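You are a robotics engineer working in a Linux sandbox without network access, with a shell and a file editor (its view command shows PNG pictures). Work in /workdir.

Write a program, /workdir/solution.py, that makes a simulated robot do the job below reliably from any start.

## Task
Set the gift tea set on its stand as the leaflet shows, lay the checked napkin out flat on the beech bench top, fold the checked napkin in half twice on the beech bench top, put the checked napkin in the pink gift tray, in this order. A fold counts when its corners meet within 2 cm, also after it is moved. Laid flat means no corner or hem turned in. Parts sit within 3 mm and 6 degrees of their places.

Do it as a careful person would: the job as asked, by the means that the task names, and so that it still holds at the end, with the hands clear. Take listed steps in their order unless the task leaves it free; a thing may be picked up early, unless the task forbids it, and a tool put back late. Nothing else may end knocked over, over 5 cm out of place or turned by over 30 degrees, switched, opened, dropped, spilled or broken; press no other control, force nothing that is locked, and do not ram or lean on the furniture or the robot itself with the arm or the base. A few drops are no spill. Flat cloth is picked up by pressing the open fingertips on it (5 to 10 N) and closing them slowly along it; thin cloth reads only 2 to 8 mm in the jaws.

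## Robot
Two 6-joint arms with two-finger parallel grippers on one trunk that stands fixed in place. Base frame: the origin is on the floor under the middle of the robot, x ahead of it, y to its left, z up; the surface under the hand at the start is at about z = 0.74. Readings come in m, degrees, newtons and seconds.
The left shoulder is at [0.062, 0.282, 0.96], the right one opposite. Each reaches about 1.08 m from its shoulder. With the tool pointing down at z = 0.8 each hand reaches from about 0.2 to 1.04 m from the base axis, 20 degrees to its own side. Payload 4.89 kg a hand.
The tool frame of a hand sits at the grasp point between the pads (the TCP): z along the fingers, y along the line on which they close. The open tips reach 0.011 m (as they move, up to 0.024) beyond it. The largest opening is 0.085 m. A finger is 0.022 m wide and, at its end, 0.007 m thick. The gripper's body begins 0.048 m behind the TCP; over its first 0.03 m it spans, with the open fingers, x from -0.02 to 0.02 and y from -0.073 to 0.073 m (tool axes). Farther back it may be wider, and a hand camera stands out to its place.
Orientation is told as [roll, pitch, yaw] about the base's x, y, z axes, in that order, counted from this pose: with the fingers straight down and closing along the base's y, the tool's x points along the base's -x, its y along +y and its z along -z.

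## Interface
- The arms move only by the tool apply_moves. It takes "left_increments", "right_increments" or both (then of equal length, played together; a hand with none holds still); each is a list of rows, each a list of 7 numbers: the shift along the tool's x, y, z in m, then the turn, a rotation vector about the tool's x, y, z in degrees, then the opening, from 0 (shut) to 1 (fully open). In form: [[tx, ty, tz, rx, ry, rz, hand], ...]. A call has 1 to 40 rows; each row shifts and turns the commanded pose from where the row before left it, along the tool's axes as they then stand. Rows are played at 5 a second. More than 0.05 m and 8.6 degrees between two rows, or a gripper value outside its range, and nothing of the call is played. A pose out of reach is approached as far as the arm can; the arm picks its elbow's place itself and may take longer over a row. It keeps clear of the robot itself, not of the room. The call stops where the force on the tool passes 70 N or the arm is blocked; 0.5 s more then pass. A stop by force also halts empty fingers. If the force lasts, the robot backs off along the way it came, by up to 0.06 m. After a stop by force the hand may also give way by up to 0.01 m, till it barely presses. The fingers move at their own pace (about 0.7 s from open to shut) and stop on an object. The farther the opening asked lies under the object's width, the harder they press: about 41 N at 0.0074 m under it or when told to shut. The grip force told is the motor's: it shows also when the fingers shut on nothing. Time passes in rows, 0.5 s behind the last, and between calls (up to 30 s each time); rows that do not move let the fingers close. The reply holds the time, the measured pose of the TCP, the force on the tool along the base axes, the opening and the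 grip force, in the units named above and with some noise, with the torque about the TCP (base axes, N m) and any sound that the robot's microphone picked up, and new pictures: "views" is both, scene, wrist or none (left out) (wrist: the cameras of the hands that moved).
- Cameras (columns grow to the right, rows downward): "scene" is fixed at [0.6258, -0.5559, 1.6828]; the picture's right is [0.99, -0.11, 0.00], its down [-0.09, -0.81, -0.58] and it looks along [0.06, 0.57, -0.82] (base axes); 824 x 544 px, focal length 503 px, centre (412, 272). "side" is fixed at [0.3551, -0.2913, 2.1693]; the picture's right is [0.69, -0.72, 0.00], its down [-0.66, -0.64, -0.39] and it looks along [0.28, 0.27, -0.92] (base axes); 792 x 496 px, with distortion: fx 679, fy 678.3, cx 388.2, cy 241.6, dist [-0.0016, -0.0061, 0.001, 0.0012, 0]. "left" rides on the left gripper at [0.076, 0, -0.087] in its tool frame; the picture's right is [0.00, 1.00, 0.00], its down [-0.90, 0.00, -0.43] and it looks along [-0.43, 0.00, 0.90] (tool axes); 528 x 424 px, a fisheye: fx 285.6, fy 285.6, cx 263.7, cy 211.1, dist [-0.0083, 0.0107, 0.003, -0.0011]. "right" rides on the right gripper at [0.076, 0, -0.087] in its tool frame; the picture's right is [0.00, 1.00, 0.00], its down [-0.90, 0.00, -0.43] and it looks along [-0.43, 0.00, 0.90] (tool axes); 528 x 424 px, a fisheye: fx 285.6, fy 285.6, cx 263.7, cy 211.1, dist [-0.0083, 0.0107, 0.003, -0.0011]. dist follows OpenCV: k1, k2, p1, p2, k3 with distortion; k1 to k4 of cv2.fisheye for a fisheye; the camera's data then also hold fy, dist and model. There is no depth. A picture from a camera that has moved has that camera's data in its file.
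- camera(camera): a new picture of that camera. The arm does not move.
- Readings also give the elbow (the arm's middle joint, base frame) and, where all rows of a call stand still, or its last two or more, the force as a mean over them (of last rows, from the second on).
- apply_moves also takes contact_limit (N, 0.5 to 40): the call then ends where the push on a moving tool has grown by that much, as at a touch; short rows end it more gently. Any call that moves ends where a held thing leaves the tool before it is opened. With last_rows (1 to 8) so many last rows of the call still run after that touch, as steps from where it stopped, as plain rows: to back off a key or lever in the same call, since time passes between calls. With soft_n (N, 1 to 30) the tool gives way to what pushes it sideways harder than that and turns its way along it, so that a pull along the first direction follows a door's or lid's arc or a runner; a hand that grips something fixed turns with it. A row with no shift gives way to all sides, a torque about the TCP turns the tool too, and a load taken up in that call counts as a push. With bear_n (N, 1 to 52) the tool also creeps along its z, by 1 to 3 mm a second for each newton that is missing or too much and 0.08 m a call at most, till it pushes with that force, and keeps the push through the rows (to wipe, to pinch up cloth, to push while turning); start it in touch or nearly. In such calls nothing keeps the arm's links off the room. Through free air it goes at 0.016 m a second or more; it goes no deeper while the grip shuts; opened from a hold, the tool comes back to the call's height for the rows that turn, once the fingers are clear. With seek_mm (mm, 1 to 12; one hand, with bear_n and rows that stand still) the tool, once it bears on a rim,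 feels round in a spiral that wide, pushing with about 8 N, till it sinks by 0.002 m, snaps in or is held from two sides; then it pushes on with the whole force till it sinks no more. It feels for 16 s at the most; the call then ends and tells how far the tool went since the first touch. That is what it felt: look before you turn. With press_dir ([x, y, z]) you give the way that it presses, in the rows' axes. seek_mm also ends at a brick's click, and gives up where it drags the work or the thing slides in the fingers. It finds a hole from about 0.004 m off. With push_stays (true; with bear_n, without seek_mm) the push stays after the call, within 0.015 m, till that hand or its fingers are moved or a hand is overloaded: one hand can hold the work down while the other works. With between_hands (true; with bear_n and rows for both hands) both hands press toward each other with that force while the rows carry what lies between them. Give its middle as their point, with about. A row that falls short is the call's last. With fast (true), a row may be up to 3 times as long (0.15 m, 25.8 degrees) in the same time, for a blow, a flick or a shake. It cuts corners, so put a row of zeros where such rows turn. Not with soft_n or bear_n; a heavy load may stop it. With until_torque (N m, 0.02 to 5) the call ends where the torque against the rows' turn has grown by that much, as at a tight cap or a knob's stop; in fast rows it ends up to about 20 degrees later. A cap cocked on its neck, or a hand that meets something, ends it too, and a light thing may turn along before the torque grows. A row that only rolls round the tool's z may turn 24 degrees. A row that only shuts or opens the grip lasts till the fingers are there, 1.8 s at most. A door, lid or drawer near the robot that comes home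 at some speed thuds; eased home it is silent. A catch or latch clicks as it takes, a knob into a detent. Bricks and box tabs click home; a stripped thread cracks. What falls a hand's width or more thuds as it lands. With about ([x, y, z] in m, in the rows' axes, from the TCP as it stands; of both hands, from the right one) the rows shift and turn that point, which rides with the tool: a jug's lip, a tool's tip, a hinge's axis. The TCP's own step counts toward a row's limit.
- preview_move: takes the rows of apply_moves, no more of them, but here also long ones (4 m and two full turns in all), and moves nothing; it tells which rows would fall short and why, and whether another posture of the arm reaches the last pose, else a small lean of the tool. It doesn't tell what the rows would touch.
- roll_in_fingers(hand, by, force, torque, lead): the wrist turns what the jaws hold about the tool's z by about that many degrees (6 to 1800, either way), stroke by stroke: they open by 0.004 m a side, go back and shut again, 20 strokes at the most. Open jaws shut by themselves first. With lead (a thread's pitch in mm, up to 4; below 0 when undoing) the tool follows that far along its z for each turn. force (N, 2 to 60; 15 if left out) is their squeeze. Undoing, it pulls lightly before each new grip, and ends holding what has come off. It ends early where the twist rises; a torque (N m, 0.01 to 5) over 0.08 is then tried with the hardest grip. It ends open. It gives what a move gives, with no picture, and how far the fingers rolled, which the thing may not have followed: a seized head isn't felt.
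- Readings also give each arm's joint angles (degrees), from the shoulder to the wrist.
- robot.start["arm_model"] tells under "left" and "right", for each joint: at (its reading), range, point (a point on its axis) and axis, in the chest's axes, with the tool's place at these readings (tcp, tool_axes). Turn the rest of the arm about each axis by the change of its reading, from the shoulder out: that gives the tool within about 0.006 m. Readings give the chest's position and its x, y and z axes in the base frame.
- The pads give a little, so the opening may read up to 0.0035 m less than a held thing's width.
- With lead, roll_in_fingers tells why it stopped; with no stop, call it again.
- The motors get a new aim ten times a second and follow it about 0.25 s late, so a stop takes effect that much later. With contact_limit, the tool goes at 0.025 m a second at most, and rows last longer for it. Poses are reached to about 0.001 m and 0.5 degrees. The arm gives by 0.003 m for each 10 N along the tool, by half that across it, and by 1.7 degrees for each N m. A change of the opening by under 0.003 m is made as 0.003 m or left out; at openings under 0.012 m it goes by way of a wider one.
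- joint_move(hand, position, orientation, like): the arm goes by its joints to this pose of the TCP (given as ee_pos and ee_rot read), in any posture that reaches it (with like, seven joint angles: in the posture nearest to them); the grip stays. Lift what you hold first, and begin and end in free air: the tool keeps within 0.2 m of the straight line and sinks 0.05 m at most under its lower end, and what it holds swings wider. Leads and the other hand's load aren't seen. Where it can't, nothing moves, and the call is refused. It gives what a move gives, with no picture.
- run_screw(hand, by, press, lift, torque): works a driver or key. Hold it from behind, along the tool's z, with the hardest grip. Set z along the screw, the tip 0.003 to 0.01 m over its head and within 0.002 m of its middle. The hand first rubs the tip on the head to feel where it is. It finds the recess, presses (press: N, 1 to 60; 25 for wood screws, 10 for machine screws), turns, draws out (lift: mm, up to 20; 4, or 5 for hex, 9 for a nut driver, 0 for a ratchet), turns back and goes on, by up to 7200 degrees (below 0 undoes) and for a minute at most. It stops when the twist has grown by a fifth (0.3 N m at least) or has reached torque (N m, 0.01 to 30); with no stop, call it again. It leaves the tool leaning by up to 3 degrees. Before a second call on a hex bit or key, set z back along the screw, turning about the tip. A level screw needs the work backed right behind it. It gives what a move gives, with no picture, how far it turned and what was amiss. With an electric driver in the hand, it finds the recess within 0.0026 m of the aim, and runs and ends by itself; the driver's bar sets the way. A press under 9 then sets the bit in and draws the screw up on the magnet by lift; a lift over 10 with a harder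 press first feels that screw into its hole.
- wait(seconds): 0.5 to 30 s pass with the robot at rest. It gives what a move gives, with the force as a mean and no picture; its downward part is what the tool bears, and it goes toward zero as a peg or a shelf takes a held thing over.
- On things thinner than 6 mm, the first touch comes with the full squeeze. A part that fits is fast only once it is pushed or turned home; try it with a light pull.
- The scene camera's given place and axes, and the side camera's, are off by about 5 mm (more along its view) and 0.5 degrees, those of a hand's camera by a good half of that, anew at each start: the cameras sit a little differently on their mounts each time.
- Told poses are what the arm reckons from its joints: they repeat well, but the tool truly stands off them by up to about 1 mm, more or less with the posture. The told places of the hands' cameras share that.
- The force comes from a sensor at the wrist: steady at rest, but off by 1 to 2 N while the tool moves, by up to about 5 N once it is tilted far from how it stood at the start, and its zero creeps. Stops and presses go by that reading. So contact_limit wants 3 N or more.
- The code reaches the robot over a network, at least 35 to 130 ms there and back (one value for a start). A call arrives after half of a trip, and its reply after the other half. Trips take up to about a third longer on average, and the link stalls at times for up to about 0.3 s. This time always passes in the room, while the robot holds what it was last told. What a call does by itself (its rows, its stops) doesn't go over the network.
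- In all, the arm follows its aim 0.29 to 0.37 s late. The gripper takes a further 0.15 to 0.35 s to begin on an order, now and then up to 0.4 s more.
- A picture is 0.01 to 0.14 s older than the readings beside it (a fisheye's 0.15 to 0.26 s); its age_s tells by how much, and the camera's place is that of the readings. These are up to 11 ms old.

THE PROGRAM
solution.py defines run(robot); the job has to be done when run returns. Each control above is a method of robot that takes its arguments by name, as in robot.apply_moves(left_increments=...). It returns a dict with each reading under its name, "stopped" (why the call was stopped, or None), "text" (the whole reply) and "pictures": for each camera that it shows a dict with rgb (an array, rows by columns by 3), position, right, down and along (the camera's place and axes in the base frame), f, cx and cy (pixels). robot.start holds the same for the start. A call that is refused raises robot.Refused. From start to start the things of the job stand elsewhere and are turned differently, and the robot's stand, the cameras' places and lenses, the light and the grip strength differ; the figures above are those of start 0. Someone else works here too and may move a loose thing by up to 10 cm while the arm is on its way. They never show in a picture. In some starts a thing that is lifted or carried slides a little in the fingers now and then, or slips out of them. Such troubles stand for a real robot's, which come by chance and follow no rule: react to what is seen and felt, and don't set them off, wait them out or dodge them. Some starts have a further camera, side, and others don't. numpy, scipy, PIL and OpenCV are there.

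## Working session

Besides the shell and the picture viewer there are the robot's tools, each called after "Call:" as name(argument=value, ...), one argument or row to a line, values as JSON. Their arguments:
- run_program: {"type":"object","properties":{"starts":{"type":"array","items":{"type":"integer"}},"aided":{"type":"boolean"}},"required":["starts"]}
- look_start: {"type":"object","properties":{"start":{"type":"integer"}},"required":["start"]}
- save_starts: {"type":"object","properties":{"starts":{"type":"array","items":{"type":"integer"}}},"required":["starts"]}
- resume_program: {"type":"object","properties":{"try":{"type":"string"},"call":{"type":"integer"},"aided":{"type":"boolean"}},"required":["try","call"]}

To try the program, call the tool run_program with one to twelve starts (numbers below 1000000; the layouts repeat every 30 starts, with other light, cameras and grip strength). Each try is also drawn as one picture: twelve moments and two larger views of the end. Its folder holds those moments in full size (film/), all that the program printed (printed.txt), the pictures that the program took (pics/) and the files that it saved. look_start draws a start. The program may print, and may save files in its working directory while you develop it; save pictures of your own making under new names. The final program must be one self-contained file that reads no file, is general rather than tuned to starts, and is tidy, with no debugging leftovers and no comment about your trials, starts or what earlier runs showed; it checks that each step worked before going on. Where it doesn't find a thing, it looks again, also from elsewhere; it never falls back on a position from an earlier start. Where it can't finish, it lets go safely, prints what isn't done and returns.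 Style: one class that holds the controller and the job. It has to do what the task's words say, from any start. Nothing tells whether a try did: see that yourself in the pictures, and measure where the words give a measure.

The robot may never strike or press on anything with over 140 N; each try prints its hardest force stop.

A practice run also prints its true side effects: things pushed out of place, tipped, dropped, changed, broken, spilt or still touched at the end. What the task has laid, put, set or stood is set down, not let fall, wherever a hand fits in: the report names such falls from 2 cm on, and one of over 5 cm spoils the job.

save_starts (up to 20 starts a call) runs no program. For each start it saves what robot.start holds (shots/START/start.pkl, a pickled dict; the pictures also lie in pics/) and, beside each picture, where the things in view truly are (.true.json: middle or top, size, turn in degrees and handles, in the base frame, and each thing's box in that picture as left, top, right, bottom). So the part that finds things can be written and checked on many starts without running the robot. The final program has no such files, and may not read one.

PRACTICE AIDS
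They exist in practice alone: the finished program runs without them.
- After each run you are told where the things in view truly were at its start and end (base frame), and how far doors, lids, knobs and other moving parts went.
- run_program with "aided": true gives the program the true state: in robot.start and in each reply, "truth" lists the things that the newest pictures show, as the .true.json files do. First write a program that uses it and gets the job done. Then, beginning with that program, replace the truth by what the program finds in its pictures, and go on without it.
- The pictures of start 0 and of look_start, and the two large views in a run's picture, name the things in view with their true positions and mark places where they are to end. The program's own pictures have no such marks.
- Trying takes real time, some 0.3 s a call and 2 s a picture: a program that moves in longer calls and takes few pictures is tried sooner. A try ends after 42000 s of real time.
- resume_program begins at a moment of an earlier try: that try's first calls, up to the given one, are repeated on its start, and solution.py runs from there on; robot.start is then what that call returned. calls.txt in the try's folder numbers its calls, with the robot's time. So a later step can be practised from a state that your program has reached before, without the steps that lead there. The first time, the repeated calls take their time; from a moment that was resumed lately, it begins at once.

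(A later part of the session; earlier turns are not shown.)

```bash
cd /workdir && cat src/a_head.py src/b_motion.py
```

```text
"""Sets the gift tea set on its stand, then lays out, folds and trays the checked napkin."""
import contextlib
import functools
import itertools

import cv2
import numpy as np
from scipy.ndimage import gaussian_filter1d, map_coordinates
from scipy.optimize import least_squares, minimize
from scipy.spatial.transform import Rotation

UP = np.array([0.0, 0.0, 1.0])
SIDE = {"left": 1, "right": -1}
OTHER = {"left": "right", "right": "left"}

# The robot: lengths in m, openings as fractions of the widest one.
JAWS = 0.085
TIP = 0.024
CAMERA = np.array([0.076, 0.0, -0.087])
JOINT_LOW = np.array([-165, -42, 16, -60, 22, -170])
JOINT_HIGH = np.array([165, 105, 154, 265, 158, 170])
LINK_RADII = np.array([0.06, 0.06, 0.05, 0.05, 0.05, 0.045, 0.035, 0.035, 0.02])
PAD_EDGES = np.array([[[12.4, 42.6, -21.3], [12.4, 42.6, 1.7]], [[8.9, 43.1, 10.7], [8.9, 47.6, 10.7]],
                      [[-4.6, 42.6, 10.7], [6.4, 42.6, 10.7]]]) / 1000

# The things of the job: half length, half width and height.
BENCH = 0.74
STAND = (0.1, 0.058, 0.014)
BOARD = (0.115, 0.07, 0.013)
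TRAY = (0.11, 0.11, 0.022)
NAPKIN = 0.297
SHIFTS = (0.0, 0.07, -0.07)
GATHER = 0.036
RIDGE = 0.07
SEATS = np.array([[0.0, 0.0245], [-0.072, -0.0315], [-0.024, -0.0315], [0.024, -0.0315], [0.072, -0.0315]])
SEAT_RADII = np.array([0.0194, 0.0157, 0.0157, 0.0157, 0.0157])


def unit(v):
    v = np.asarray(v, float)
    return v / (np.linalg.norm(v) + 1e-12)


def level(v, z=0.0):
    """The point over or under v at the height z."""
    return np.array([v[0], v[1], z], float)


def heading(degrees):
    return np.array([np.cos(np.radians(degrees)), np.sin(np.radians(degrees)), 0.0])


def bearing_of(v):
    return np.degrees(np.arctan2(v[1], v[0]))


def angle(a, b):
    return np.degrees(np.arccos(np.clip(unit(a) @ unit(b), -1, 1)))


def turn(axis, degrees):
    return Rotation.from_rotvec(unit(axis) * np.radians(degrees)).as_matrix()


def swing(a, b):
    """The shortest turn that takes the direction a to b, as a rotation vector."""
    return unit(np.cross(a, b)) * np.radians(angle(a, b))


def tool(camera_side, toward=UP, lean=0.0):
    """Axes of a tool that points down, its body then leaned toward a level direction."""
    x = unit(level(camera_side))
    axes = np.column_stack([x, np.cross(-UP, x), -UP])
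    return turn(np.cross(UP, toward), lean) @ axes if lean else axes


def project(picture, points):
    """Pixels at which a hand camera shows the points."""
    q = (points - picture["position"]) @ picture["axes"]
    r = np.hypot(q[..., 0], q[..., 1]) + 1e-12
    t = np.arctan2(r, q[..., 2])
    k, t2 = picture["dist"], t * t
    scale = t * (1 + t2 * (k[0] + t2 * (k[1] + t2 * (k[2] + t2 * k[3])))) / r
    return q[..., :2] * scale[..., None] * picture["focal"] + picture["centre"]


def tones(image, blur=0.7):
    """Blueness, greenness and brightness of an image in which the beech is grey."""
    red, green, blue = np.log(cv2.GaussianBlur(image, (0, 0), blur) + 4).transpose(2, 0, 1)
    return blue - red, green - red - 0.45 * (blue - red), green


def grown(mask, cells):
    """The mask grown, or below zero shrunk, by so many cells."""
    size = 2 * int(round(abs(cells))) + 1
    disc = cv2.getStructuringElement(cv2.MORPH_ELLIPSE, (size, size))
    return (cv2.dilate if cells > 0 else cv2.erode)(mask.astype(np.uint8), disc) > 0


def blobs(mask, least):
    """The connected parts of a mask that have at least so many cells, largest first."""
    _, labels, stats, _ = cv2.connectedComponentsWithStats(mask.astype(np.uint8))
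    areas = stats[1:, cv2.CC_STAT_AREA]
    return [labels == i + 1 for i in np.argsort(-areas) if areas[i] >= least]


def rectangle(points):
    """Middle, yaw and side lengths of the least rectangle round these points of the bench."""
    middle, sides, yaw = cv2.minAreaRect((points[:, :2] * 1000).astype(np.float32))
    return level(middle) / 1000 + BENCH * UP, yaw, np.array(sides) / 1000


def box_gap(points, place, size):
    """Distance of the points from a box that stands on the bench at place (middle, yaw); below zero inside."""
    local = (points - place[0]) @ turn(UP, place[1])
    out = np.abs(local - [0, 0, size[2] - 1]) - [size[0], size[1], 1]
    return np.linalg.norm(np.maximum(out, 0), axis=-1) + np.minimum(out.max(-1), 0)


def arm(hand, p, axes):
    """Joint angles and link segments of the arm that holds its tool there; None out of reach."""
    side, z = SIDE[hand], axes[:, 2]
    base, wrist = np.array([0.06, 0.42 * side, 0.96]), p - 0.242 * z
    w = wrist - base
    radius = np.hypot(w[0], w[1])
    if radius < 0.15:
        return None
    pan = np.arctan2(w[1], w[0]) + side * np.arcsin(0.134 / radius)
    out = np.array([np.cos(pan), np.sin(pan), 0.0])
    inward = side * np.array([out[1], -out[0], 0.0])
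    bend = unit(np.cross(inward, z)) * side
    u, v = w @ out - 0.1 * bend @ out, w[2] - 0.1 * bend[2]
    cosine = (u * u + v * v - 0.425 ** 2 - 0.392 ** 2) / (2 * 0.425 * 0.392)
    if abs(cosine) > 0.99:
        return None
    elbow = np.arccos(cosine)
    shoulder = np.arctan2(u, v) - np.arctan2(0.392 * np.sin(elbow), 0.425 + 0.392 * cosine)
    joints = np.degrees([-side * pan, shoulder, elbow, shoulder + elbow + np.arctan2(bend[2], bend @ out),
                         np.arccos(z @ inward), side * np.arctan2(-axes[:, 1] @ bend, -axes[:, 0] @ bend)])
    joints[3] = (joints[3] + 76) % 360 - 76
    knee, cuff = base + 0.425 * (np.sin(shoulder) * out + np.cos(shoulder) * UP), base + u * out + v * UP
    links = [(base + 0.138 * inward, knee + 0.138 * inward), (knee + 0.16 * inward, knee), (knee, cuff),
             (cuff, cuff + 0.134 * inward), (wrist - 0.1 * bend, wrist), (wrist, p - 0.1 * z),
             (p + axes @ CAMERA, p + axes @ [-0.04, 0, -0.1]),
             (p + axes @ [0, -0.04, -0.05], p + axes @ [0, 0.04, -0.05]), (p - 0.05 * z, p)]
    return joints, np.array(links)


def link_points(links):
    steps = np.linspace(0, 1, 7)[None, :, None]
    return (links[:, :1] + (links[:, 1:] - links[:, :1]) * steps).reshape(-1, 3), np.repeat(LINK_RADII, 7)


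def arm_gap(links, others):
    (a, ra), (b, rb) = link_points(links), link_points(others)
    return (np.linalg.norm(a[:, None] - b, axis=-1) - ra[:, None] - rb).min()


def reach(hand, p, axes):
    """Like arm, but None also where a joint is near its end."""
    found = arm(hand, p, axes)
    return found if found and (found[0] > JOINT_LOW).all() and (found[0] < JOINT_HIGH).all() else None


def tip_reach(opening):
    return np.interp(opening, [0, 0.15, 0.3, 0.45, 0.6, 0.8, 1], [23.9, 24.4, 23.7, 22.8, 20.7, 16.7, 10.9]) / 1000


def gripper_sections(opening):
    """Cross-sections of one finger and its links: inner y, outer y, half width in x, z (tool axes)."""
    a, z = opening * JAWS / 2, tip_reach(opening)
    return np.array([[a, a + 0.008, 0.011, z], [a, a + 0.009, 0.011, z - 0.02], [a, a + 0.014, 0.011, z - 0.037],
                     [a, a + 0.031, 0.0135, z - 0.045], [a * 0.7, a + 0.033, 0.0195, z - 0.056],
                     [0, 0.06 + 0.013 * opening, 0.02, -0.062], [0, 0.05, 0.038, -0.08], [0, 0.045, 0.045, -0.2]])


def gripper_points(opening, spacing=0.006):
    """Points on the gripper and on its camera, in tool axes."""
    sections, points = gripper_sections(opening), []
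    for a, b in zip(sections, sections[1:]):
        for t in np.linspace(0, 1, min(5, 2 + int((a[3] - b[3]) / spacing)))[:-1]:
            inner, outer, half, z = a + t * (b - a)
            points += [(x * half, s * y, z) for x in (-1, 0, 1) for y in np.linspace(inner, outer, 3) for s in (-1, 1)]
    box = CAMERA + np.array(list(itertools.product((-0.015, 0.02), (-0.022, 0, 0.022), (-0.03, 0.01))))
    return np.vstack([points, box])


def gripper_gap(balls, p, axes, opening):
    """Least distance of the balls (x, y, z, radius) from the gripper, for each of its poses."""
    q = (balls[:, :3] - p[:, None]) @ axes
    *sizes, heights = gripper_sections(opening)[::-1].T
    inner, outer, half = (np.interp(q[..., 2], heights, size) for size in sizes)
    x, y = np.abs(q[..., 0]), np.abs(q[..., 1])
    out = np.stack([x - half, np.maximum(inner - y, y - outer), q[..., 2] - heights[-1]], -1)
    gap = np.linalg.norm(np.maximum(out, 0), axis=-1) + np.minimum(out.max(-1), 0)
    return (np.minimum(gap, np.linalg.norm(q - CAMERA, axis=-1) - 0.035) - balls[:, 3]).min(-1, initial=1.0)


def joined(frame, pose):
    """A pose (or many) that is given within a frame, in the frame's surroundings."""
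    return frame[0] + pose[0] @ frame[1].T, frame[1] @ pose[1]


def within(frame, pose):
    return (pose[0] - frame[0]) @ frame[1], frame[1].T @ pose[1]


def between(hand, start, goal, fractions):
    """Poses on the way from start to goal; the tool rolls the way its last joint can go."""
    (p, axes), (p1, axes1) = start, goal
    tilt, roll = turns(hand, start, goal)
    return [(p + f * (p1 - p), Rotation.from_rotvec(tilt * f).as_matrix() @ axes @ turn(UP, roll * f))
            for f in fractions]


def turns(hand, start, goal):
    tilt = swing(start[1][:, 2], goal[1][:, 2])
    rest = (Rotation.from_rotvec(tilt).as_matrix() @ start[1]).T @ goal[1]
    roll = np.degrees(np.arctan2(rest[1, 0], rest[0, 0]))
    a, b = arm(hand, *start), arm(hand, *goal)
    if a and b:
        roll += 360 * np.round((SIDE[hand] * (a[0][5] - b[0][5]) - roll) / 360)
    return tilt, roll


class Trouble(Exception):
    """A step could not be done as planned."""


class TeaSetJob:
    """Controller of the two arms and the job that they do."""

    def __init__(self, robot):
        self.robot = robot
        self.reading = robot.start
        self.opening = {hand: 1.0 for hand in SIDE}
        self.mount = {hand: CAMERA for hand in SIDE}
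        self.balance = {hand: np.ones(3, np.float32) for hand in SIDE}
        self.front = self.right_edge = self.leaflet = self.stand = self.board = None
        self.tray = self.tray_home = self.napkin = self.heap = None
        self.loose, self.placed, self.play = [], {}, PLAY

    # ------------------------------------------------------------------ motion

    def pose(self, hand):
        turned = Rotation.from_euler("xyz", self.reading[hand + "_ee_rot"], degrees=True).as_matrix()
        return np.array(self.reading[hand + "_ee_pos"], float), turned @ np.diag([-1.0, 1.0, -1.0])

    def width(self, hand):
        return self.reading[hand + "_opening"]

    def holding(self, hand):
        return self.opening[hand] < 0.05 and self.width(hand) > 0.0007

    def force(self, hand):
        return np.array(self.reading[hand + "_contact_force"], float)

    @staticmethod
    def to(p=None, axes=None, opening=None, rows=1):
        """A waypoint; what is left out stays as it is."""
        return p, axes, opening, rows

    def move(self, ways, step=0.04, degrees=8.0, **options):
        """Plays the hands' waypoints together. True if a touch ended the move early."""
        now = {hand: (self.pose(hand), self.opening[hand]) for hand in ways}
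        rows = {hand: [] for hand in ways}
        for waypoints in itertools.zip_longest(*ways.values(), fillvalue=self.to()):
            goals, count = {}, 1
            for hand, (p, axes, opening, least) in zip(ways, waypoints):
                start, was = now[hand]
                goal = (start[0] if p is None else p, start[1] if axes is None else axes)
                goals[hand] = (goal, was if opening is None else float(np.clip(opening, 0, 1)))
                tilt, roll = turns(hand, start, goal)
                count = max(count, least, int(np.ceil(np.linalg.norm(goal[0] - start[0]) / step)),
                            int(np.ceil(np.hypot(np.degrees(np.linalg.norm(tilt)), roll) / degrees)))
            for hand, (goal, opening) in goals.items():
                poses = between(hand, now[hand][0], goal, np.linspace(0, 1, count + 1))
                for (p, axes), (p1, axes1), g in zip(poses, poses[1:], np.linspace(now[hand][1], opening, count + 1)[1:]):
                    spin = Rotation.from_matrix(axes.T @ axes1).as_rotvec(degrees=True)
                    rows[hand].append([float(v) for v in (*((p1 - p) @ axes), *spin, g)])
            now = goals
        for first in range(0, len(rows[hand]), 40):
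            chunk = {hand + "_increments": rows[hand][first:first + 40] for hand in ways}
            self.reading = self.robot.apply_moves(**chunk, **options)
            for hand in ways:
                self.opening[hand] = chunk[hand + "_increments"][-1][6]
            if self.reading["stopped"]:
                if "contact_limit" in options:
                    return True
                raise Trouble("a move was stopped: " + self.reading["stopped"])
        for hand, ((p, axes), _) in now.items():
            if not options and np.linalg.norm(self.pose(hand)[0] - p) > 0.008:
                raise Trouble(f"the {hand} hand fell short of its place")
        return False

    def go(self, hand, *waypoints, **options):
        return self.move({hand: list(waypoints)}, **options)

    def free(self, poses):
        """Whether the arms reach these poses, clear of each other, the bench and the leaflet."""
        arms = {hand: reach(hand, *poses[hand]) if hand in poses else arm(hand, *self.pose(hand)) for hand in SIDE}
        if any(arms[hand] is None for hand in poses):
            return False
        for hand in poses:
            points, radii = link_points(arms[hand][1])
            points, radii = points[:-14], radii[:-14]
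            if (points[:, 2] - radii < BENCH).any() or (self.leaflet_gap(points) < radii + 0.005).any():
                return False
        return None in arms.values() or arm_gap(arms["left"][1], arms["right"][1]) > 0.014

    def leaflet_gap(self, points):
        """Distance of the points from the wedge that the leaning leaflet fills."""
        if self.leaflet is None:
            return np.ones(points.shape[:-1])
        foot, back, half = self.leaflet
        q = points - foot
        return np.max([0.59 * q[..., 2] - 0.81 * q @ back, np.abs(q @ np.cross(UP, back)) - half, q[..., 2] - 0.27], 0)

    def passable(self, stations):
        """Whether the way through these stations (each: hand -> pose) is free."""
        if not all(self.free(station) for station in stations[1:]):
            return False
        for a, b in zip(stations, stations[1:]):
            ways = {hand: between(hand, a[hand], b[hand], np.linspace(0, 1, 7)[1:-1]) for hand in b}
            if not all(self.free(dict(zip(ways, poses))) for poses in zip(*ways.values())):
                return False
        return True

    @staticmethod
    def aloft(pose, floor):
        """The pose, raised till all of the gripper is above the floor."""
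        p, axes = pose
        lowest = p[2] + min((gripper_points(opening, 1) @ axes[2]).min() for opening in (0, 1))
        return p + max(0.0, floor - lowest) * UP, axes

    def route(self, goals, floor=BENCH + 0.1):
        """Stations that take the hands to their goals over everything on the bench, or None."""
        start = {hand: self.pose(hand) for hand in goals}
        lifted, above = ({hand: self.aloft(poses[hand], floor) for hand in goals} for poses in (start, goals))
        rest = {hand: np.array([0.5, 0.3 * SIDE[hand], floor + 0.1]) for hand in goals}
        resting = [{hand: (rest[hand], tool(poses[hand][1][:, 0])) for hand in goals} for poses in (lifted, above)]
        for start, first in itertools.product(([lifted], [lifted, *resting]), (None, *goals)[:2 * len(goals) - 1]):
            stations = start + ([{**start[-1], first: above[first]}] if first else []) + [above, goals]
            if self.passable(stations):
                return stations
        return None

    def travel(self, goals, opening=None, floor=BENCH + 0.1):
        stations = self.route(goals, floor)
        if stations is None:
            self.park(*(OTHER[hand] for hand in goals))
            stations = self.route(goals, floor)
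        if stations is None:
            raise Trouble("no free way for the arm")
        self.move({hand: [self.to(*station[hand], opening if i else None) for i, station in enumerate(stations)]
                   + [self.to(rows=2)] for hand in goals})

    def ways_aside(self, hand):
        """A free way that takes the hand to its resting place beside the work, or None; and the plainest way there."""
        place, now = np.array([0.45, 0.47 * SIDE[hand], 1.0]), self.pose(hand)
        start = self.aloft(now, BENCH + 0.07)
        upright = tool(start[1][:, 0])
        goals = [(place, tool(side)) for side in (upright[:, 0], heading(180), heading(90 * SIDE[hand]))]
        detours = [[], [(start[0] + 0.03 * UP, upright)], [(np.array([0.6, start[0][1] + 0.1 * SIDE[hand], 0.93]), upright)]]
        ways = [[start, *detour, goal] for detour in detours for goal in goals]
        return next((way for way in ways if self.passable([{hand: pose} for pose in [now, *way]])), None), ways[4]

    def park(self, *hands):
        for hand in (hand for hand in hands if not self.holding(hand)):
            way, blind = self.ways_aside(hand)
            if np.linalg.norm(self.pose(hand)[0] - blind[-1][0]) > 0.01:
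                other = None if way else self.ways_aside(OTHER[hand])[0]
                if other and not self.holding(OTHER[hand]):
                    self.go(OTHER[hand], *(self.to(*pose) for pose in other))
                    way = self.ways_aside(hand)[0]
                self.go(hand, *(self.to(*pose) for pose in way or blind))

    def effort(self, hand, pose):
        """How far the joints have to go to this pose, in degrees."""
        a, b = arm(hand, *self.pose(hand)), arm(hand, *pose)
        return np.abs(a[0] - b[0]).max() + 0.3 * abs(b[0][5]) if a and b else 360.0

    # ------------------------------------------------------------------ pictures

    def shoot(self, hand):
        return self.develop(hand, self.robot.camera(camera=hand)["pictures"][hand])

    def develop(self, hand, raw):
        """A hand camera's picture with its calibrated place and a mask of what the gripper leaves visible."""
        p, axes = self.pose(hand)
        picture = {"rgb": raw["rgb"] * self.balance[hand], "hand": hand, "tool": (p, axes), "dist": raw["dist"],
                   "focal": np.array([raw["f"], raw["fy"]]), "centre": np.array([raw["cx"], raw["cy"]]),
                   "position": p + axes @ self.mount[hand], "axes": np.column_stack([raw["right"], raw["down"], raw["along"]])}
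        rows, columns = np.indices(raw["rgb"].shape[:2])
        seen = (np.hypot(columns - raw["cx"], rows - raw["cy"]) < 1.02 * raw["f"]).astype(np.uint8)
        sections = gripper_sections(np.clip(self.width(hand) / JAWS, 0, 1))[:-1]
        for a, b, side in ((a, b, side) for a, b in zip(sections, sections[1:]) for side in (-1, 1)):
            corners = [(x * (s[2] + 0.001), side * y, s[3] + 0.001) for s in (a, b) for x in (-1, 1)
                       for y in np.linspace(s[0] - 0.002, s[1] + 0.003, 4)]
            pixels = project(picture, p + np.array(corners) @ axes.T)
            cv2.fillConvexPoly(seen, cv2.convexHull(pixels.round().astype(np.int32)), 0)
        picture["seen"] = seen
        return picture

    def calibrate(self, pictures):
        """Finds where a camera truly sits from the edges of the open fingers in its pictures."""
        first = pictures[0]
        p, axes = first["tool"]
        shade = np.mean([np.log(cv2.GaussianBlur(picture["rgb"][..., 0], (0, 0), 0.8) + 4) for picture in pictures], 0)
        edges = np.linspace(PAD_EDGES[:, 0], PAD_EDGES[:, 1], 12)
        points = p + np.stack([edges, edges * [1, -1, 1]]) @ axes.T
        along = np.diff(project(first, points[:, [0, -1]]), axis=1)
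        across = along[..., ::-1] * [1, -1] / np.linalg.norm(along, axis=-1, keepdims=True)
        across *= np.array([[-1, 1, 1], [1, -1, -1]])[:, None, :, None]

        def dullness(millimetres):
            pixels = project({**first, "position": p + axes @ CAMERA + first["axes"] @ millimetres / 1000}, points)
            light, dark = (map_coordinates(shade, (pixels + s * across).T[::-1], order=1) for s in (1, -1))
            return -np.sqrt(np.maximum((light - dark).mean(1), 0)).sum()

        rough = min(itertools.product(range(-9, 10), range(-9, 10), range(-12, 13, 2)), key=dullness)
        fine = minimize(dullness, rough, method="Nelder-Mead", options={"initial_simplex": rough + np.eye(4, 3)})
        self.mount[first["hand"]] = CAMERA + first["axes"] @ fine.x / 1000 @ axes
        for picture in pictures:
            picture["position"] = joined(picture["tool"], (self.mount[first["hand"]], np.eye(3)))[0]

    @staticmethod
    def viewpoint(target, distance, bearing, tilt):
        """Tool pose whose camera sees the target from that bearing, tilt degrees off the vertical."""
        side = heading(bearing)
        axes = tool(side, side, tilt - 15)
        return target - axes @ (CAMERA + distance * np.array([-0.259, 0, 0.966])), axes

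    def look(self, hands, target, distance, bearings=range(0, 360, 45), tilts=(5, 15, 30)):
        """A picture of the target from the handiest of these viewpoints, or None."""
        for tilt in tilts:
            options = [(hand, self.viewpoint(target, distance, bearing, tilt)) for hand in hands for bearing in bearings]
            options = [(hand, pose) for hand, pose in options if reach(hand, *pose)]
            for hand, pose in sorted(options, key=lambda option: self.effort(*option)):
                if np.linalg.norm(level(self.pose(OTHER[hand])[0] - target)) < 0.27 or not self.route({hand: pose}):
                    self.park(OTHER[hand])
                if self.route({hand: pose}):
                    self.travel({hand: pose}, 1.0)
                    return self.shoot(hand)
        return None

    @staticmethod
    def plan_view(pictures, low, high, cell, z=BENCH):
        """The plane at height z as seen from straight above: colours, what was seen, and the cells' places."""
        x, y = np.meshgrid(np.arange(low[0], high[0], cell), np.arange(low[1], high[1], cell), indexing="ij")
        places = np.stack([x, y, np.full_like(x, z)], -1)
        image, best = np.ones(places.shape, np.float32), np.zeros(x.shape)
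        for picture in pictures:
            u, v = project(picture, places).astype(np.float32).transpose(2, 0, 1)
            rays = picture["position"] - places
            steep = rays[..., 2] / (rays ** 2).sum(-1) * cv2.remap(picture["seen"], u, v, cv2.INTER_NEAREST)
            better = steep > best
            image[better] = cv2.remap(picture["rgb"], u, v, cv2.INTER_LINEAR, borderMode=cv2.BORDER_REPLICATE)[better]
            best = np.maximum(best, steep)
        return image, best > 0, places
```

```bash
cd /workdir && cat src/e_tray.py src/f_cloth.py
```

```text
    # ------------------------------------------------------------------ the tray

    @staticmethod
    def touching(point, axes, opening=0.0):
        """Pose with the middle of the fingertips over the point and the lower fingertip at its height."""
        tips = gripper_points(opening, 1)[:18] @ axes[2]
        return level(point - tip_reach(opening) * axes[:, 2], point[2] - tips.min()), axes

    def clear(self, poses, opening=0.2, tray=True):
        """Whether the grippers at these poses keep off the tea set, the board, the leaflet and the tray."""
        boxes = [(self.stand, (*STAND[:2], 0.085), 0.015), (self.board, BOARD, 0.005)] + [(self.tray, TRAY, 0.006)] * tray
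        for p, axes in poses.values():
            points = p + gripper_points(opening, 0.02) @ axes.T
            if (self.leaflet_gap(points) < 0.01).any() or any(box_gap(points, *box[:2]).min() < box[2] for box in boxes):
                return False
        return True

    def see_tray(self):
        picture = self.look(["right"], self.tray[0], 0.36, (180, 135, 225, 90, 270), (10, 25, 40))
        found = (self.find_tray([picture]) if picture else None) or self.find_tray(self.overview())
        if found is None:
            raise Trouble("the tray was not found")
        self.tray = found

    def slide_tray(self, middle, yaw, via=(), walls=(180, 270, 90)):
        """Takes the tray by one of these walls and slides it to that place, the first time by way of the other places."""
        for attempt in range(4):
            self.see_tray()
            twist = (yaw - self.tray[1] + 45) % 90 - 45
            if np.linalg.norm(self.tray[0] - middle) < 0.018 and abs(twist) < 8:
                return
            places = [self.tray, *((place, self.tray[1] + twist) for place in [*via[:attempt == 0], middle])]
            for wall, side in itertools.product(walls, (-90, 90)):
                start, *way = (self.touching(c + (TRAY[0] - 0.003) * heading(a + wall) + 0.011 * UP, tool(heading(a + wall + side)))
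                               for c, a in places)
                stations = [{"right": pose} for pose in (self.aloft(start, BENCH + 0.05), start, *way)]
                if self.carriable(stations) and self.clear(stations[1], 0.4, tray=False):
                    break
            else:
                raise Trouble("the tray is out of reach")
            self.travel(stations[0], 0.4)
            if not self.go("right", self.to(*start), step=0.005, contact_limit=4):
                self.go("right", self.to(opening=0.1, rows=4), self.to(opening=0.02), self.to(rows=3))
                with contextlib.suppress(Trouble):
                    self.go("right", *(self.to(*pose) for pose in way), step=0.015, degrees=4)
                self.go("right", self.to(opening=0.25), self.to(rows=3))
                self.tray = (middle, yaw)
            self.go("right", self.to(self.pose("right")[0] + 0.04 * UP), step=0.02)
        raise Trouble("the tray could not be moved to its place")

    def carriable(self, stations):
        """Whether the way is free and the tools roll the short way round on it."""
        return self.passable([stations[0], *stations]) and all(
            abs(turns(hand, a[hand], b[hand])[1]) < 175 for a, b in zip(stations, stations[1:]) for hand in b)

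    # ------------------------------------------------------------------ seeing the napkin

    def outline(self, pictures, middle, half, cell):
        """The napkin round middle as seen from above: its border in steps of 1 mm, anticlockwise; or None."""
        image, seen, places = self.plan_view(pictures, middle - half, middle + half, cell, BENCH + 0.002)
        on_bench = (places[..., 0] > self.front) & (places[..., 1] > self.right_edge)
        mask = self.cloth_mask(image, seen & on_bench, cell)
        if not mask.any():
            return None
        cells = cv2.findContours(mask.astype(np.uint8), cv2.RETR_EXTERNAL, cv2.CHAIN_APPROX_NONE)[0][0][:, 0, ::-1]
        border = gaussian_filter1d(places[cells[:, 0], cells[:, 1]], 0.0012 / cell, axis=0, mode="wrap")
        border = border if np.cross(border, np.roll(border, -1, 0))[:, 2].sum() > 0 else border[::-1]
        way = np.r_[0, np.cumsum(np.linalg.norm(np.diff(border, axis=0), axis=1))]
        border = np.column_stack([np.interp(np.arange(0, way[-1], 0.001), way, column) for column in border.T])
        seen[[0, -1]] = seen[:, [0, -1]] = False
        (xx, xy), (_, yy) = (np.gradient(slope) for slope in np.gradient(tones(image, 0.002 / cell)[0]))
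        weave = (xx - yy + 2j * xy) ** 2 / (np.hypot(xx - yy, 2 * xy) + 1e-9)
        inner = grown(mask, -0.005 / cell)
        return {"border": border, "area": mask.sum() * cell ** 2, "middle": level(places[mask].mean(0), BENCH),
                "cut": places[mask & grown(~seen & on_bench, 3)], "inner": places[inner], "weave": weave[inner],
                "hidden": places[~seen | ~on_bench][::3]}

    def see_napkin(self, hands=("right", "left"), distance=0.44, whole=True):
        """The napkin's outline, from further viewpoints until all of it is in the pictures."""
        pictures, target, view = [], self.napkin, None
        for attempt in range(4):
            if target is not None:
                picture = self.look(hands, target, distance if attempt == 0 else 0.34, tilts=(5, 18, 30, 42))
                pictures += [picture] if picture else []
                view = self.outline(pictures, self.napkin, 0.36, 0.00125)
            if view is None and whole:
                pictures = self.overview(0.04 * attempt)
                view = self.outline(pictures, np.array([0.65, 0.0, BENCH]), 0.6, 0.002)
            if view is not None:
                self.napkin = view["middle"]
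                if len(view["cut"]) < 10 or not whole:
                    break
                target = level(view["cut"][len(view["cut"]) // 2] + self.napkin, 2 * BENCH) / 2
        if view is None:
            raise Trouble("the napkin was not found")
        return view

    @staticmethod
    def line_through(points):
        middle = points.mean(0)
        direction = np.linalg.svd(points - middle, full_matrices=False)[2][0]
        return middle, direction * np.sign(direction @ (points[-1] - points[0]))

    @staticmethod
    def crossing(a, b):
        return a[0] + a[1] * np.cross(b[0] - a[0], b[1])[2] / np.cross(a[1], b[1])[2]

    @staticmethod
    def along_checks(view, point, direction):
        """1 if the checks round the point run along the direction, -1 if they run slantwise to it."""
        weave = view["weave"][np.linalg.norm(view["inner"] - point, axis=1) < 0.02]
        return (weave.sum() * (direction[0] - 1j * direction[1]) ** 4).real / (np.abs(weave).sum() + 1e-9)

    def corners(self, view):
        """Corners of the napkin that lie free: right angles of the border whose legs follow the checks."""
        border, found = view["border"], []
        for near, far in ((5, 26), (15, 42)):
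            legs = [np.roll(border, -s * far, 0) - np.roll(border, -s * near, 0) for s in (1, -1)]
            opening = np.degrees(np.arctan2(np.cross(*legs)[:, 2], (legs[0] * legs[1]).sum(1)))
            crooked = 2 * (far - near) - 1000 * sum(np.linalg.norm(leg, axis=1) for leg in legs)
            chord = np.linalg.norm(np.roll(border, near, 0) - np.roll(border, -near, 0), axis=1)
            cost = np.abs(opening - 90) / 20 + crooked / 1.5
            candidates = np.flatnonzero(cost < 1.3)
            for i in candidates[np.argsort(cost[candidates] + 0.3 * chord[candidates] / (0.001 * near))]:
                lines = [self.line_through(border[(i + s * np.arange(near, far)) % len(border)]) for s in (1, -1)]
                point, inward = self.crossing(*lines), unit(lines[0][1] + lines[1][1])
                if any(np.linalg.norm(point - corner["point"]) < 0.025 for corner in found):
                    continue
                aligned = -self.along_checks(view, point + 0.027 * inward, inward)
                around = border[(i + np.arange(-20, 21)) % len(border)]
                tip = around[(around @ inward).argmin()]
                hidden = len(view["hidden"]) and np.linalg.norm(view["hidden"] - tip, axis=1).min() < 0.012
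                if aligned > 0.25 and not hidden:
                    found.append({"point": point, "tip": tip, "inward": inward, "hems": [line[1] for line in lines], "index": i,
                                  "quality": aligned - 0.3 * cost[i] - 20 * np.linalg.norm(point - tip)})
        return sorted(found, key=lambda corner: -corner["quality"])

    def quadrangle(self, view):
        """The four-sided figure that the border follows: its corners, how much each lacks, and the deepest bay."""
        border = view["border"]
        middle, yaw, sides = rectangle(border)
        lines, stretches = [], []
        for k in range(4):
            out, along = heading(yaw + 90 * k), heading(yaw + 90 * k + 90)
            depth, offset = sides[k % 2] / 2 - (border - middle) @ out, (border - middle) @ along
            stretch = (np.abs(offset) < sides[1 - k % 2] / 2 - 0.035) & (depth < min(sides) / 2)
            if stretch.sum() < 40:
                return None
            points = border[stretch][np.argsort(offset[stretch])]
            keep = np.ones(len(points), bool)
            for _ in range(3):
                line = self.line_through(points[keep])
                inside = (points - line[0]) @ np.cross(UP, line[1])
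                keep = inside <= max(0.002, np.median(inside))
            lines.append(line)
            stretches.append(np.column_stack([points, inside]))
        points = np.array([self.crossing(a, b) for a, b in zip(lines, lines[1:] + lines[:1])])
        lack, stretches = np.linalg.norm(border - points[:, None], axis=-1).min(1), np.vstack(stretches)
        apart = (np.linalg.norm(stretches[:, None, :3] - points, axis=-1) > 0.015 + 1.6 * lack).all(1)
        return {"points": points, "lack": lack, "bay": stretches[apart, 3].max(initial=0.0),
                "sides": np.linalg.norm(np.roll(points, -1, 0) - points, axis=1)}

    def spots(self, view):
        """Where the napkin can be pinched: its corners, then other points at which the border sticks out."""
        border, spots = view["border"], self.corners(view)
        ahead, behind = np.roll(border, -18, 0) - border, np.roll(border, 18, 0) - border
        sharpness = np.cross(ahead, behind)[:, 2] / 0.018 ** 2
        for i in np.argsort(-sharpness):
            if sharpness[i] > -0.1 and all(np.linalg.norm(border[i] - spot["tip"]) > 0.04 for spot in spots):
                spots.append({"point": border[i], "tip": border[i], "inward": unit(np.cross(UP, ahead[i] - behind[i])),
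                              "hems": [unit(ahead[i]), unit(behind[i])], "index": i, "quality": 0.3 * sharpness[i] - 1})
        return spots

    def hem_pairs(self, view, spots):
        """Pairs of spots, anticlockwise, with the border's length between them; those most likely joined by a hem first."""
        border, pairs = view["border"], []
        hemlike = [self.along_checks(view, point, unit(ahead - behind))
                   for point, ahead, behind in zip(border[::10], np.roll(border, -6, 0)[::10], np.roll(border, 6, 0)[::10])]
        for a, b in itertools.permutations(spots, 2):
            steps = (b["index"] - a["index"]) % len(border)
            if 0.15 < np.linalg.norm(a["point"] - b["point"]) < 0.315 and steps < 400:
                passed = sum(25 < (spot["index"] - a["index"]) % len(border) < steps - 25 for spot in spots if spot["quality"] > -0.4)
                rank = a["quality"] + b["quality"] - 0.009 * max(0, abs(steps - 290) - 10) - 0.3 * passed
                rank += 0.7 * np.take(hemlike, a["index"] // 10 + np.arange(2, steps // 10 - 1), mode="wrap").mean()
                pairs.append((rank, a, b, steps / 1000))
        return sorted(pairs, key=lambda pair: -pair[0])

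    # ------------------------------------------------------------------ handling the napkin

    def pinch_poses(self, spot, axes, gather=GATHER):
        """Poses above the spot, with the fingers down astride the napkin's border, and with them shut."""
        half = gather / 2 + 0.003
        down = self.touching(level(spot["tip"] + (gather - half) * spot["inward"], BENCH + 0.004), axes, 2 * half / JAWS)
        return (down[0] + 0.08 * UP, axes), down, (down[0] + 0.7 * half * spot["inward"], axes)

    def pinch_ways(self, hand, spot, leans=(0, 20, -20)):
        """Tool axes with which that hand can pinch there."""
        sides = [s * np.cross(UP, spot["inward"]) for s in (1, -1)]
        ways = [tool(side, side, lean) for lean in leans for side in sides]
        return [axes for axes in ways if all(reach(hand, *pose) for pose in self.pinch_poses(spot, axes))
                and self.clear({hand: self.pinch_poses(spot, axes)[1]}, 0.5)]

    def pinch(self, grips, gather=GATHER, exact=False):
        """Pinches the napkin (hand -> spot, axes); the inner finger stays where it is set down.

        Unless the spots are exact, they are corrected by a look from close by."""
        self.travel({hand: self.pinch_poses(*grip, gather)[0] for hand, grip in grips.items()},
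                    (gather + 0.006) / JAWS, BENCH + 0.08)
        poses = {}
        for hand, (spot, axes) in grips.items():
            view = self.outline([self.shoot(hand)], spot["tip"], 0.07, 0.0007)
            offsets = view["border"] - spot["tip"] if view else np.ones((1, 3))
            offsets = offsets[np.linalg.norm(offsets, axis=1) < 0.025]
            outermost = offsets @ spot["inward"] + 0.4 * np.abs(offsets @ np.cross(UP, spot["inward"]))
            if len(offsets) < 10 or np.linalg.norm(offsets[outermost.argmin()]) > 0.022:
                raise Trouble("the napkin is not where it was seen")
            self.log('offset',hand,offsets[outermost.argmin()])
            poses[hand] = self.pinch_poses({**spot, "tip": spot["tip"] + offsets[outermost.argmin()] * (not exact)}, axes, gather)
        self.move({hand: [self.to(down[0] + 0.02 * UP), self.to(*down, rows=2)] for hand, (_, down, _) in poses.items()}, 0.03)
        self.gather({hand: shut[0] - down[0] for hand, (_, down, shut) in poses.items()}, 4)

    def gather(self, shifts, rows):
        """Presses the open fingertips on the cloth and closes them along it, while each hand moves by its shift."""
        self.move({hand: [self.to(rows=4), self.to(self.pose(hand)[0] + shift, opening=0.12, rows=rows), self.to(opening=0)]
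                   for hand, shift in shifts.items()}, bear_n=7)
        self.move({hand: [self.to(self.pose(hand)[0] + 0.015 * UP, rows=2)] for hand in shifts})
        self.log('pinched',{h:self.width(h) for h in shifts})
        if not all(self.holding(hand) for hand in shifts):
            raise Trouble("a pinch came up empty")

    def follow(self, stations, step=0.03):
        self.move({hand: [self.to(*station[hand]) for station in stations] for hand in stations[0]}, step)

    @staticmethod
    def release(station):
        """Stations by which leaning hands lift the upper finger off the cloth and draw the lower one out from under it."""
        return [{hand: (p + 0.015 * np.sign(axes[2, 1]) * axes[:, 1] - back * unit(level(axes[:, 2])) + up * UP, axes)
                 for hand, (p, axes) in station.items()} for back, up in ((0, 0), (0.045, 0.003), (0.045, 0.045))]

    def let_go(self, station, retreat):
        """Opens the hands that stand at the station, and withdraws them to the retreat."""
        opened, out, raised = self.release(station)
        self.move({hand: [self.to(level(station[hand][0], opened[hand][0][2]), opening=0.1), self.to(*opened[hand], 0.35, 2),
                          self.to(rows=3), self.to(*out[hand], rows=4), self.to(*raised[hand], rows=2), self.to(*retreat[hand])]
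                   for hand in station})

    def put_down(self):
        """Brings whatever cloth the hands still hold back onto the bench and lets go of it there."""
        holders = [hand for hand in SIDE if self.holding(hand)]
        with contextlib.suppress(Trouble):
            if holders and max(self.pose(hand)[0][2] for hand in holders) > BENCH + 0.07:
                if len(holders) == 1:
                    self.go(OTHER[holders[0]], self.to(opening=0.4), self.to(rows=3))
                    self.park(OTHER[holders[0]])
                self.napkin = np.array([self.front + 0.2, self.lane, BENCH])
                places = {hand: self.napkin + [0.1, 0.1 * SIDE[hand] * (len(holders) - 1), 0.035] for hand in holders}
                self.move({hand: [self.to(level(places[hand], BENCH + 0.22), tool(self.pose(hand)[1][:, 0])),
                                  self.to(places[hand])] for hand in holders}, 0.03)
        for hand in SIDE:
            with contextlib.suppress(Trouble):
                if self.opening[hand] < 0.3 or self.pose(hand)[0][2] < BENCH + 0.06:
                    self.go(hand, self.to(self.pose(hand)[0] + 0.01 * UP), self.to(opening=max(0.4, self.opening[hand])),
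                            self.to(rows=3), self.to(self.pose(hand)[0] + 0.06 * UP, rows=3))

    def spread_stations(self, sides, gap, style):
        """Stations of both hands as they hang the napkin before the bench's edge and draw it onto the top."""
        hang_bearing, hang_lean, diagonal, lean = style

        def station(x, z, share):
            poses = {}
            for hand, side in sides.items():
                s, roll = SIDE[hand], diagonal * share
                axes = tool(side * heading(s * (90 + roll)), heading(s * (hang_bearing + share * (diagonal - hang_bearing))),
                            hang_lean + share * (lean - hang_lean))
                poses[hand] = self.touching(np.array([self.front + x, self.lane + s * gap / 2, BENCH + z]), axes)
            return poses

        return [station(*step) for step in ((0.12, 0.31, 0), (-0.05, 0.31, 0), (-0.05, 0.2, 0), (0.03, 0.17, 0), (0.14, 0.1, 0.3),
                                            (0.24, 0.035, 0.75), (0.305, 0.008, 1), (0.325, 0.005, 1))]

    def plan_spread(self, grips, hems):
        """How to spread the napkin from these pinches, with the hems that lead from each to the other; or None."""
        sides = {hand: -np.sign(grips[hand][1][:, 0] @ hems[hand]) for hand in SIDE}
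        poses = {hand: self.pinch_poses(*grip)[2] for hand, grip in grips.items()}
        tips = {hand: p + TIP * axes[:, 2] for hand, (p, axes) in poses.items()}
        across, middle = level(tips["left"] - tips["right"]), (tips["left"] + tips["right"]) / 2
        gap = min(np.linalg.norm(across), 0.22)
        middle = np.array([np.clip(middle[0], self.front + 0.12, self.front + 0.3), self.lane - 0.02, BENCH + 0.22])
        rise = [{hand: (p + 0.04 * UP, axes) for hand, (p, axes) in poses.items()}, {}]
        for hand, side in sides.items():
            out = SIDE[hand] * unit(across)
            rise[1][hand] = self.touching(middle + out * gap / 2, tool(side * out, out, 20))
        if not self.free(poses) or not self.carriable(rise):
            return None
        for end, hang in itertools.product(((45, 45), (30, 42), (45, 32), (15, 35), (60, 35)), ((90, 30), (45, 35), (10, 30))):
            stations = self.spread_stations(sides, 0.25, hang + end)
            if self.clear(stations[-1]) and self.carriable(rise[1:] + stations + self.release(stations[-1]) + stations[4:5]):
                return sides, rise, hang + end, gap
        return None

    def spread(self, sides, rise, style, gap):
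        """With the napkin in both hands: pulls it straight between them and lays it out."""
        self.follow(rise + self.spread_stations(sides, gap, style)[:1], 0.04)
        pulls = []
        for gap in (gap, *np.arange(gap + 0.01, 0.272, 0.008)):
            self.follow(self.spread_stations(sides, gap, style)[:1])
            self.move({hand: [self.to(rows=4)] for hand in SIDE})
            pulls.append((self.force("right") - self.force("left"))[1] / 2)
            if pulls[-1] - np.median(pulls) > 1.0:
                break
        self.log('gap',gap,np.array(pulls),style,sides)
        stations = self.spread_stations(sides, gap - 0.004, style)
        self.follow(stations[1:3], 0.035)
        self.follow(stations[3:], 0.025)
        self.let_go(stations[-1], stations[4])
        self.napkin = np.array([self.front + 0.2, self.lane, BENCH])

    def spread_by_pair(self, pairs, crosswise):
        """Spreads the napkin from the ends of a hem that lies straight. False if there is none in reach.

        A hem that lies across the bench is preferred if crosswise, else one that runs away from the robot."""
        choices = []
        for rank, a, b, length in pairs:
            if np.linalg.norm(a["point"] - b["point"]) > max(0.88 * length, 0.22) and rank > pairs[0][0] - 0.9:
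                for ends in (((a, 0), (b, 1)), ((b, 1), (a, 0))):
                    across = unit(ends[0][0]["point"] - ends[1][0]["point"])[1]
                    bonus = 0.15 * (ends[0][0] is a) + (0.2 if crosswise else -0.8) * abs(across) + 0.1 * across
                    choices += [(rank + bonus, dict(zip(SIDE, ends)))] * int(across > -0.4)
        for rank, ends in sorted(choices, key=lambda choice: -choice[0])[:10]:
            for both in itertools.product(*(self.pinch_ways(hand, ends[hand][0]) for hand in SIDE)):
                grips = {hand: (ends[hand][0], axes) for hand, axes in zip(SIDE, both)}
                plan = self.plan_spread(grips, {hand: spot["hems"][leg] for hand, (spot, leg) in ends.items()})
                if plan:
                    self.log('pair',rank,[(c['tip'],round(c['quality'],2)) for c,_ in ends.values()])
                    self.pinch(grips)
                    self.spread(*plan)
                    return True
        return False

    def draw_out(self, leads, view):
        """The right hand draws the napkin along the bench by one of these corners (spot, hem) and keeps hold of it."""
        self.park("left")
        for (spot, hem), x, bearing in itertools.product(leads, (0.17, 0.24), (90, 60, 120)):
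            goal = np.array([self.front + x, max(self.lane - 0.15, self.right_edge + 0.12), BENCH])
            twist = Rotation.from_rotvec(swing(hem, heading(bearing))).as_matrix()
            moved = {"tip": goal, "inward": twist @ spot["inward"]}
            taut = np.linalg.norm(view["border"] - goal, axis=1).max() > 0.31
            path = [(0.12, 0.06)] if taut else [(0.27, 0.25), (0.27, 0.38), (0.2, 0.24), (0.09, 0.09)]
            for axes in self.pinch_ways("right", spot):
                above, _, shut = self.pinch_poses(spot, axes)
                end = tool(twist @ axes[:, 0])
                stations = [(shut[0] + 0.05 * UP, axes), *(self.touching(goal + [0, y, z], end) for y, z in path),
                            (self.pinch_poses(moved, end)[2][0] + 0.012 * UP, end)]
                stations = [{"right": pose} for pose in stations]
                if self.carriable(stations) and self.route({"right": above}, BENCH + 0.08):
                    self.log('draw',spot['tip'],spot['quality'],taut,bearing)
                    self.pinch({"right": (spot, axes)})
                    self.follow(stations, 0.03)
                    self.napkin = goal + [0, 0.17, 0]
                    return (moved, end), twist @ hem
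        raise Trouble("the napkin is out of reach")

    def spread_by_second(self, grip, hem):
        """With one corner in the right hand: the left takes the corner that trails behind it, and both spread the napkin."""
        held, choices = grip[0]["tip"] + GATHER * grip[0]["inward"], []
        for spot in self.spots(self.see_napkin(["left"], 0.38, whole=False)):
            chord = level(held - spot["point"])
            leg = min(spot["hems"], key=lambda leg: angle(leg, chord))
            if 0.17 < np.linalg.norm(chord) < 0.31:
                choices.append((spot["quality"] - 10 * abs(np.linalg.norm(chord) - 0.27) - angle(leg, chord) / 60, spot, leg))
        for rank, spot, leg in sorted(choices, key=lambda choice: -choice[0])[:4]:
            for axes in self.pinch_ways("left", spot):
                plan = self.plan_spread({"left": (spot, axes), "right": grip}, {"left": leg, "right": hem})
                if plan and self.route({"left": self.pinch_poses(spot, axes)[0]}, BENCH + 0.08):
                    self.log('second',rank,spot['tip'],spot['quality'])
                    self.pinch({"left": (spot, axes)})
                    self.spread(*plan)
                    return
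        raise Trouble("no second corner is in reach")

    def settle(self, corner, inward, turned=0.0):
        """Strokes a curled corner outward with the open fingers, then bends its crease back with half a pinch."""
        opening, ways = 0.034 / JAWS, []
        for hand, side, lean in itertools.product(SIDE, (1, -1), (0, 20, -20)):
            axes = tool(side * np.cross(UP, inward), np.cross(UP, inward), lean)
            poses = [self.touching(level(corner + (0.017 + d) * inward, BENCH + z), axes, opening)
                     for d, z in ((0.03 + 2 * turned, 0.04), (0.03 + 2 * turned, 0.005), (0.01, 0.005))]
            if all(reach(hand, *pose) for pose in poses) and self.clear({hand: poses[2]}, opening):
                ways.append((self.effort(hand, poses[0]) + 5 * abs(lean), hand, poses))
        if not ways:
            raise Trouble("a corner of the napkin is out of reach")
        _, hand, poses = min(ways, key=lambda way: way[0])
        self.travel({hand: poses[0]}, opening, BENCH + 0.05)
        self.go(hand, self.to(*poses[1], rows=3), self.to(*poses[2]), step=0.008)
        self.go(hand, self.to(rows=5), self.to(self.pose(hand)[0] + 0.0055 * inward, opening=opening - 0.011 / JAWS, rows=2),
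                self.to(rows=3), bear_n=7)
        self.go(hand, self.to(self.pose(hand)[0] + 0.04 * UP, rows=4))

    def settle_corners(self, shape, which):
        points = shape["points"]
        for i in which:
            self.settle(points[i], self.corner_of(points, i)["inward"], min(shape["lack"][i], 0.04))

    @staticmethod
    def corner_of(points, i):
        return {"tip": points[i], "inward": unit(unit(points[i - 1] - points[i]) + unit(points[(i + 1) % 4] - points[i]))}

    def lay_out(self, attempts=16):
        """Gets the napkin to lie flat, and returns its four corners."""
        strokes, stalled, best, lack = 0, 0, 0.0, 1.0
        for attempt in range(attempts):
            try:
                view = self.see_napkin()
                shape, slack = self.quadrangle(view), 0.0005 * attempt
                self.log('area',round(view['area']/0.09,3),shape and (shape['lack'],round(shape['bay'],4),shape['sides']))
                if (shape and shape["bay"] < 0.008 + slack and np.abs(shape["sides"] - NAPKIN).max() < 0.011 + slack
                        and shape["lack"].max() < 0.042):
                    curled = shape["lack"] > 0.014 + slack * (strokes > 1)
                    if strokes == 0:
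                        curled |= shape["points"][:, 0] > shape["points"][:, 0].mean()
                    if not curled.any():
                        return shape["points"]
                    if strokes == 0 or strokes < 3 and shape["lack"].max() < max(0.022, lack - 0.005):
                        strokes, lack = strokes + 1, shape["lack"].max()
                        self.settle_corners(shape, np.flatnonzero(curled))
                        continue
                strokes, stalled, best = 0, 0 if view["area"] > best else stalled + 1, max(best, 1.1 * view["area"])
                spots, crumpled = self.spots(view), view["area"] < 0.06
                pairs = self.hem_pairs(view, spots)
                likely = [pair for pair in pairs if not crumpled or pair[0] > 0.1 + 0.5 * stalled]
                if not self.spread_by_pair(likely, crumpled or stalled % 2 == 0):
                    leads = [min((a, a["hems"][0]), (b, b["hems"][1]), key=lambda lead: lead[0]["tip"][1]) for rank, a, b, _ in pairs[:3] if rank > -0.3]
                    leads += [(spot, hem) for spot in spots for hem in spot["hems"]]
                    self.spread_by_second(*self.draw_out(leads[stalled % 4:], view))
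            except Trouble as trouble:
                self.log('TROUBLE',trouble,self.reading['stopped'],self.reading['text'][-200:])
                self.put_down()
        raise Trouble("the napkin could not be laid flat")

    def make_room(self):
        """Chooses the strip of bench for the napkin and slides the tray out of it."""
        ends = [place[0][1] - np.abs(turn(UP, place[1])[1, :2]) @ size[:2] for place, size in ((self.stand, STAND), (self.board, BOARD))]
        self.lane = min(ends[0] - 0.235, ends[1] - 0.22, 0.0)
        self.slide_tray(np.array([self.front + 0.565, self.right_edge + 0.135, BENCH]), 0.0)
```

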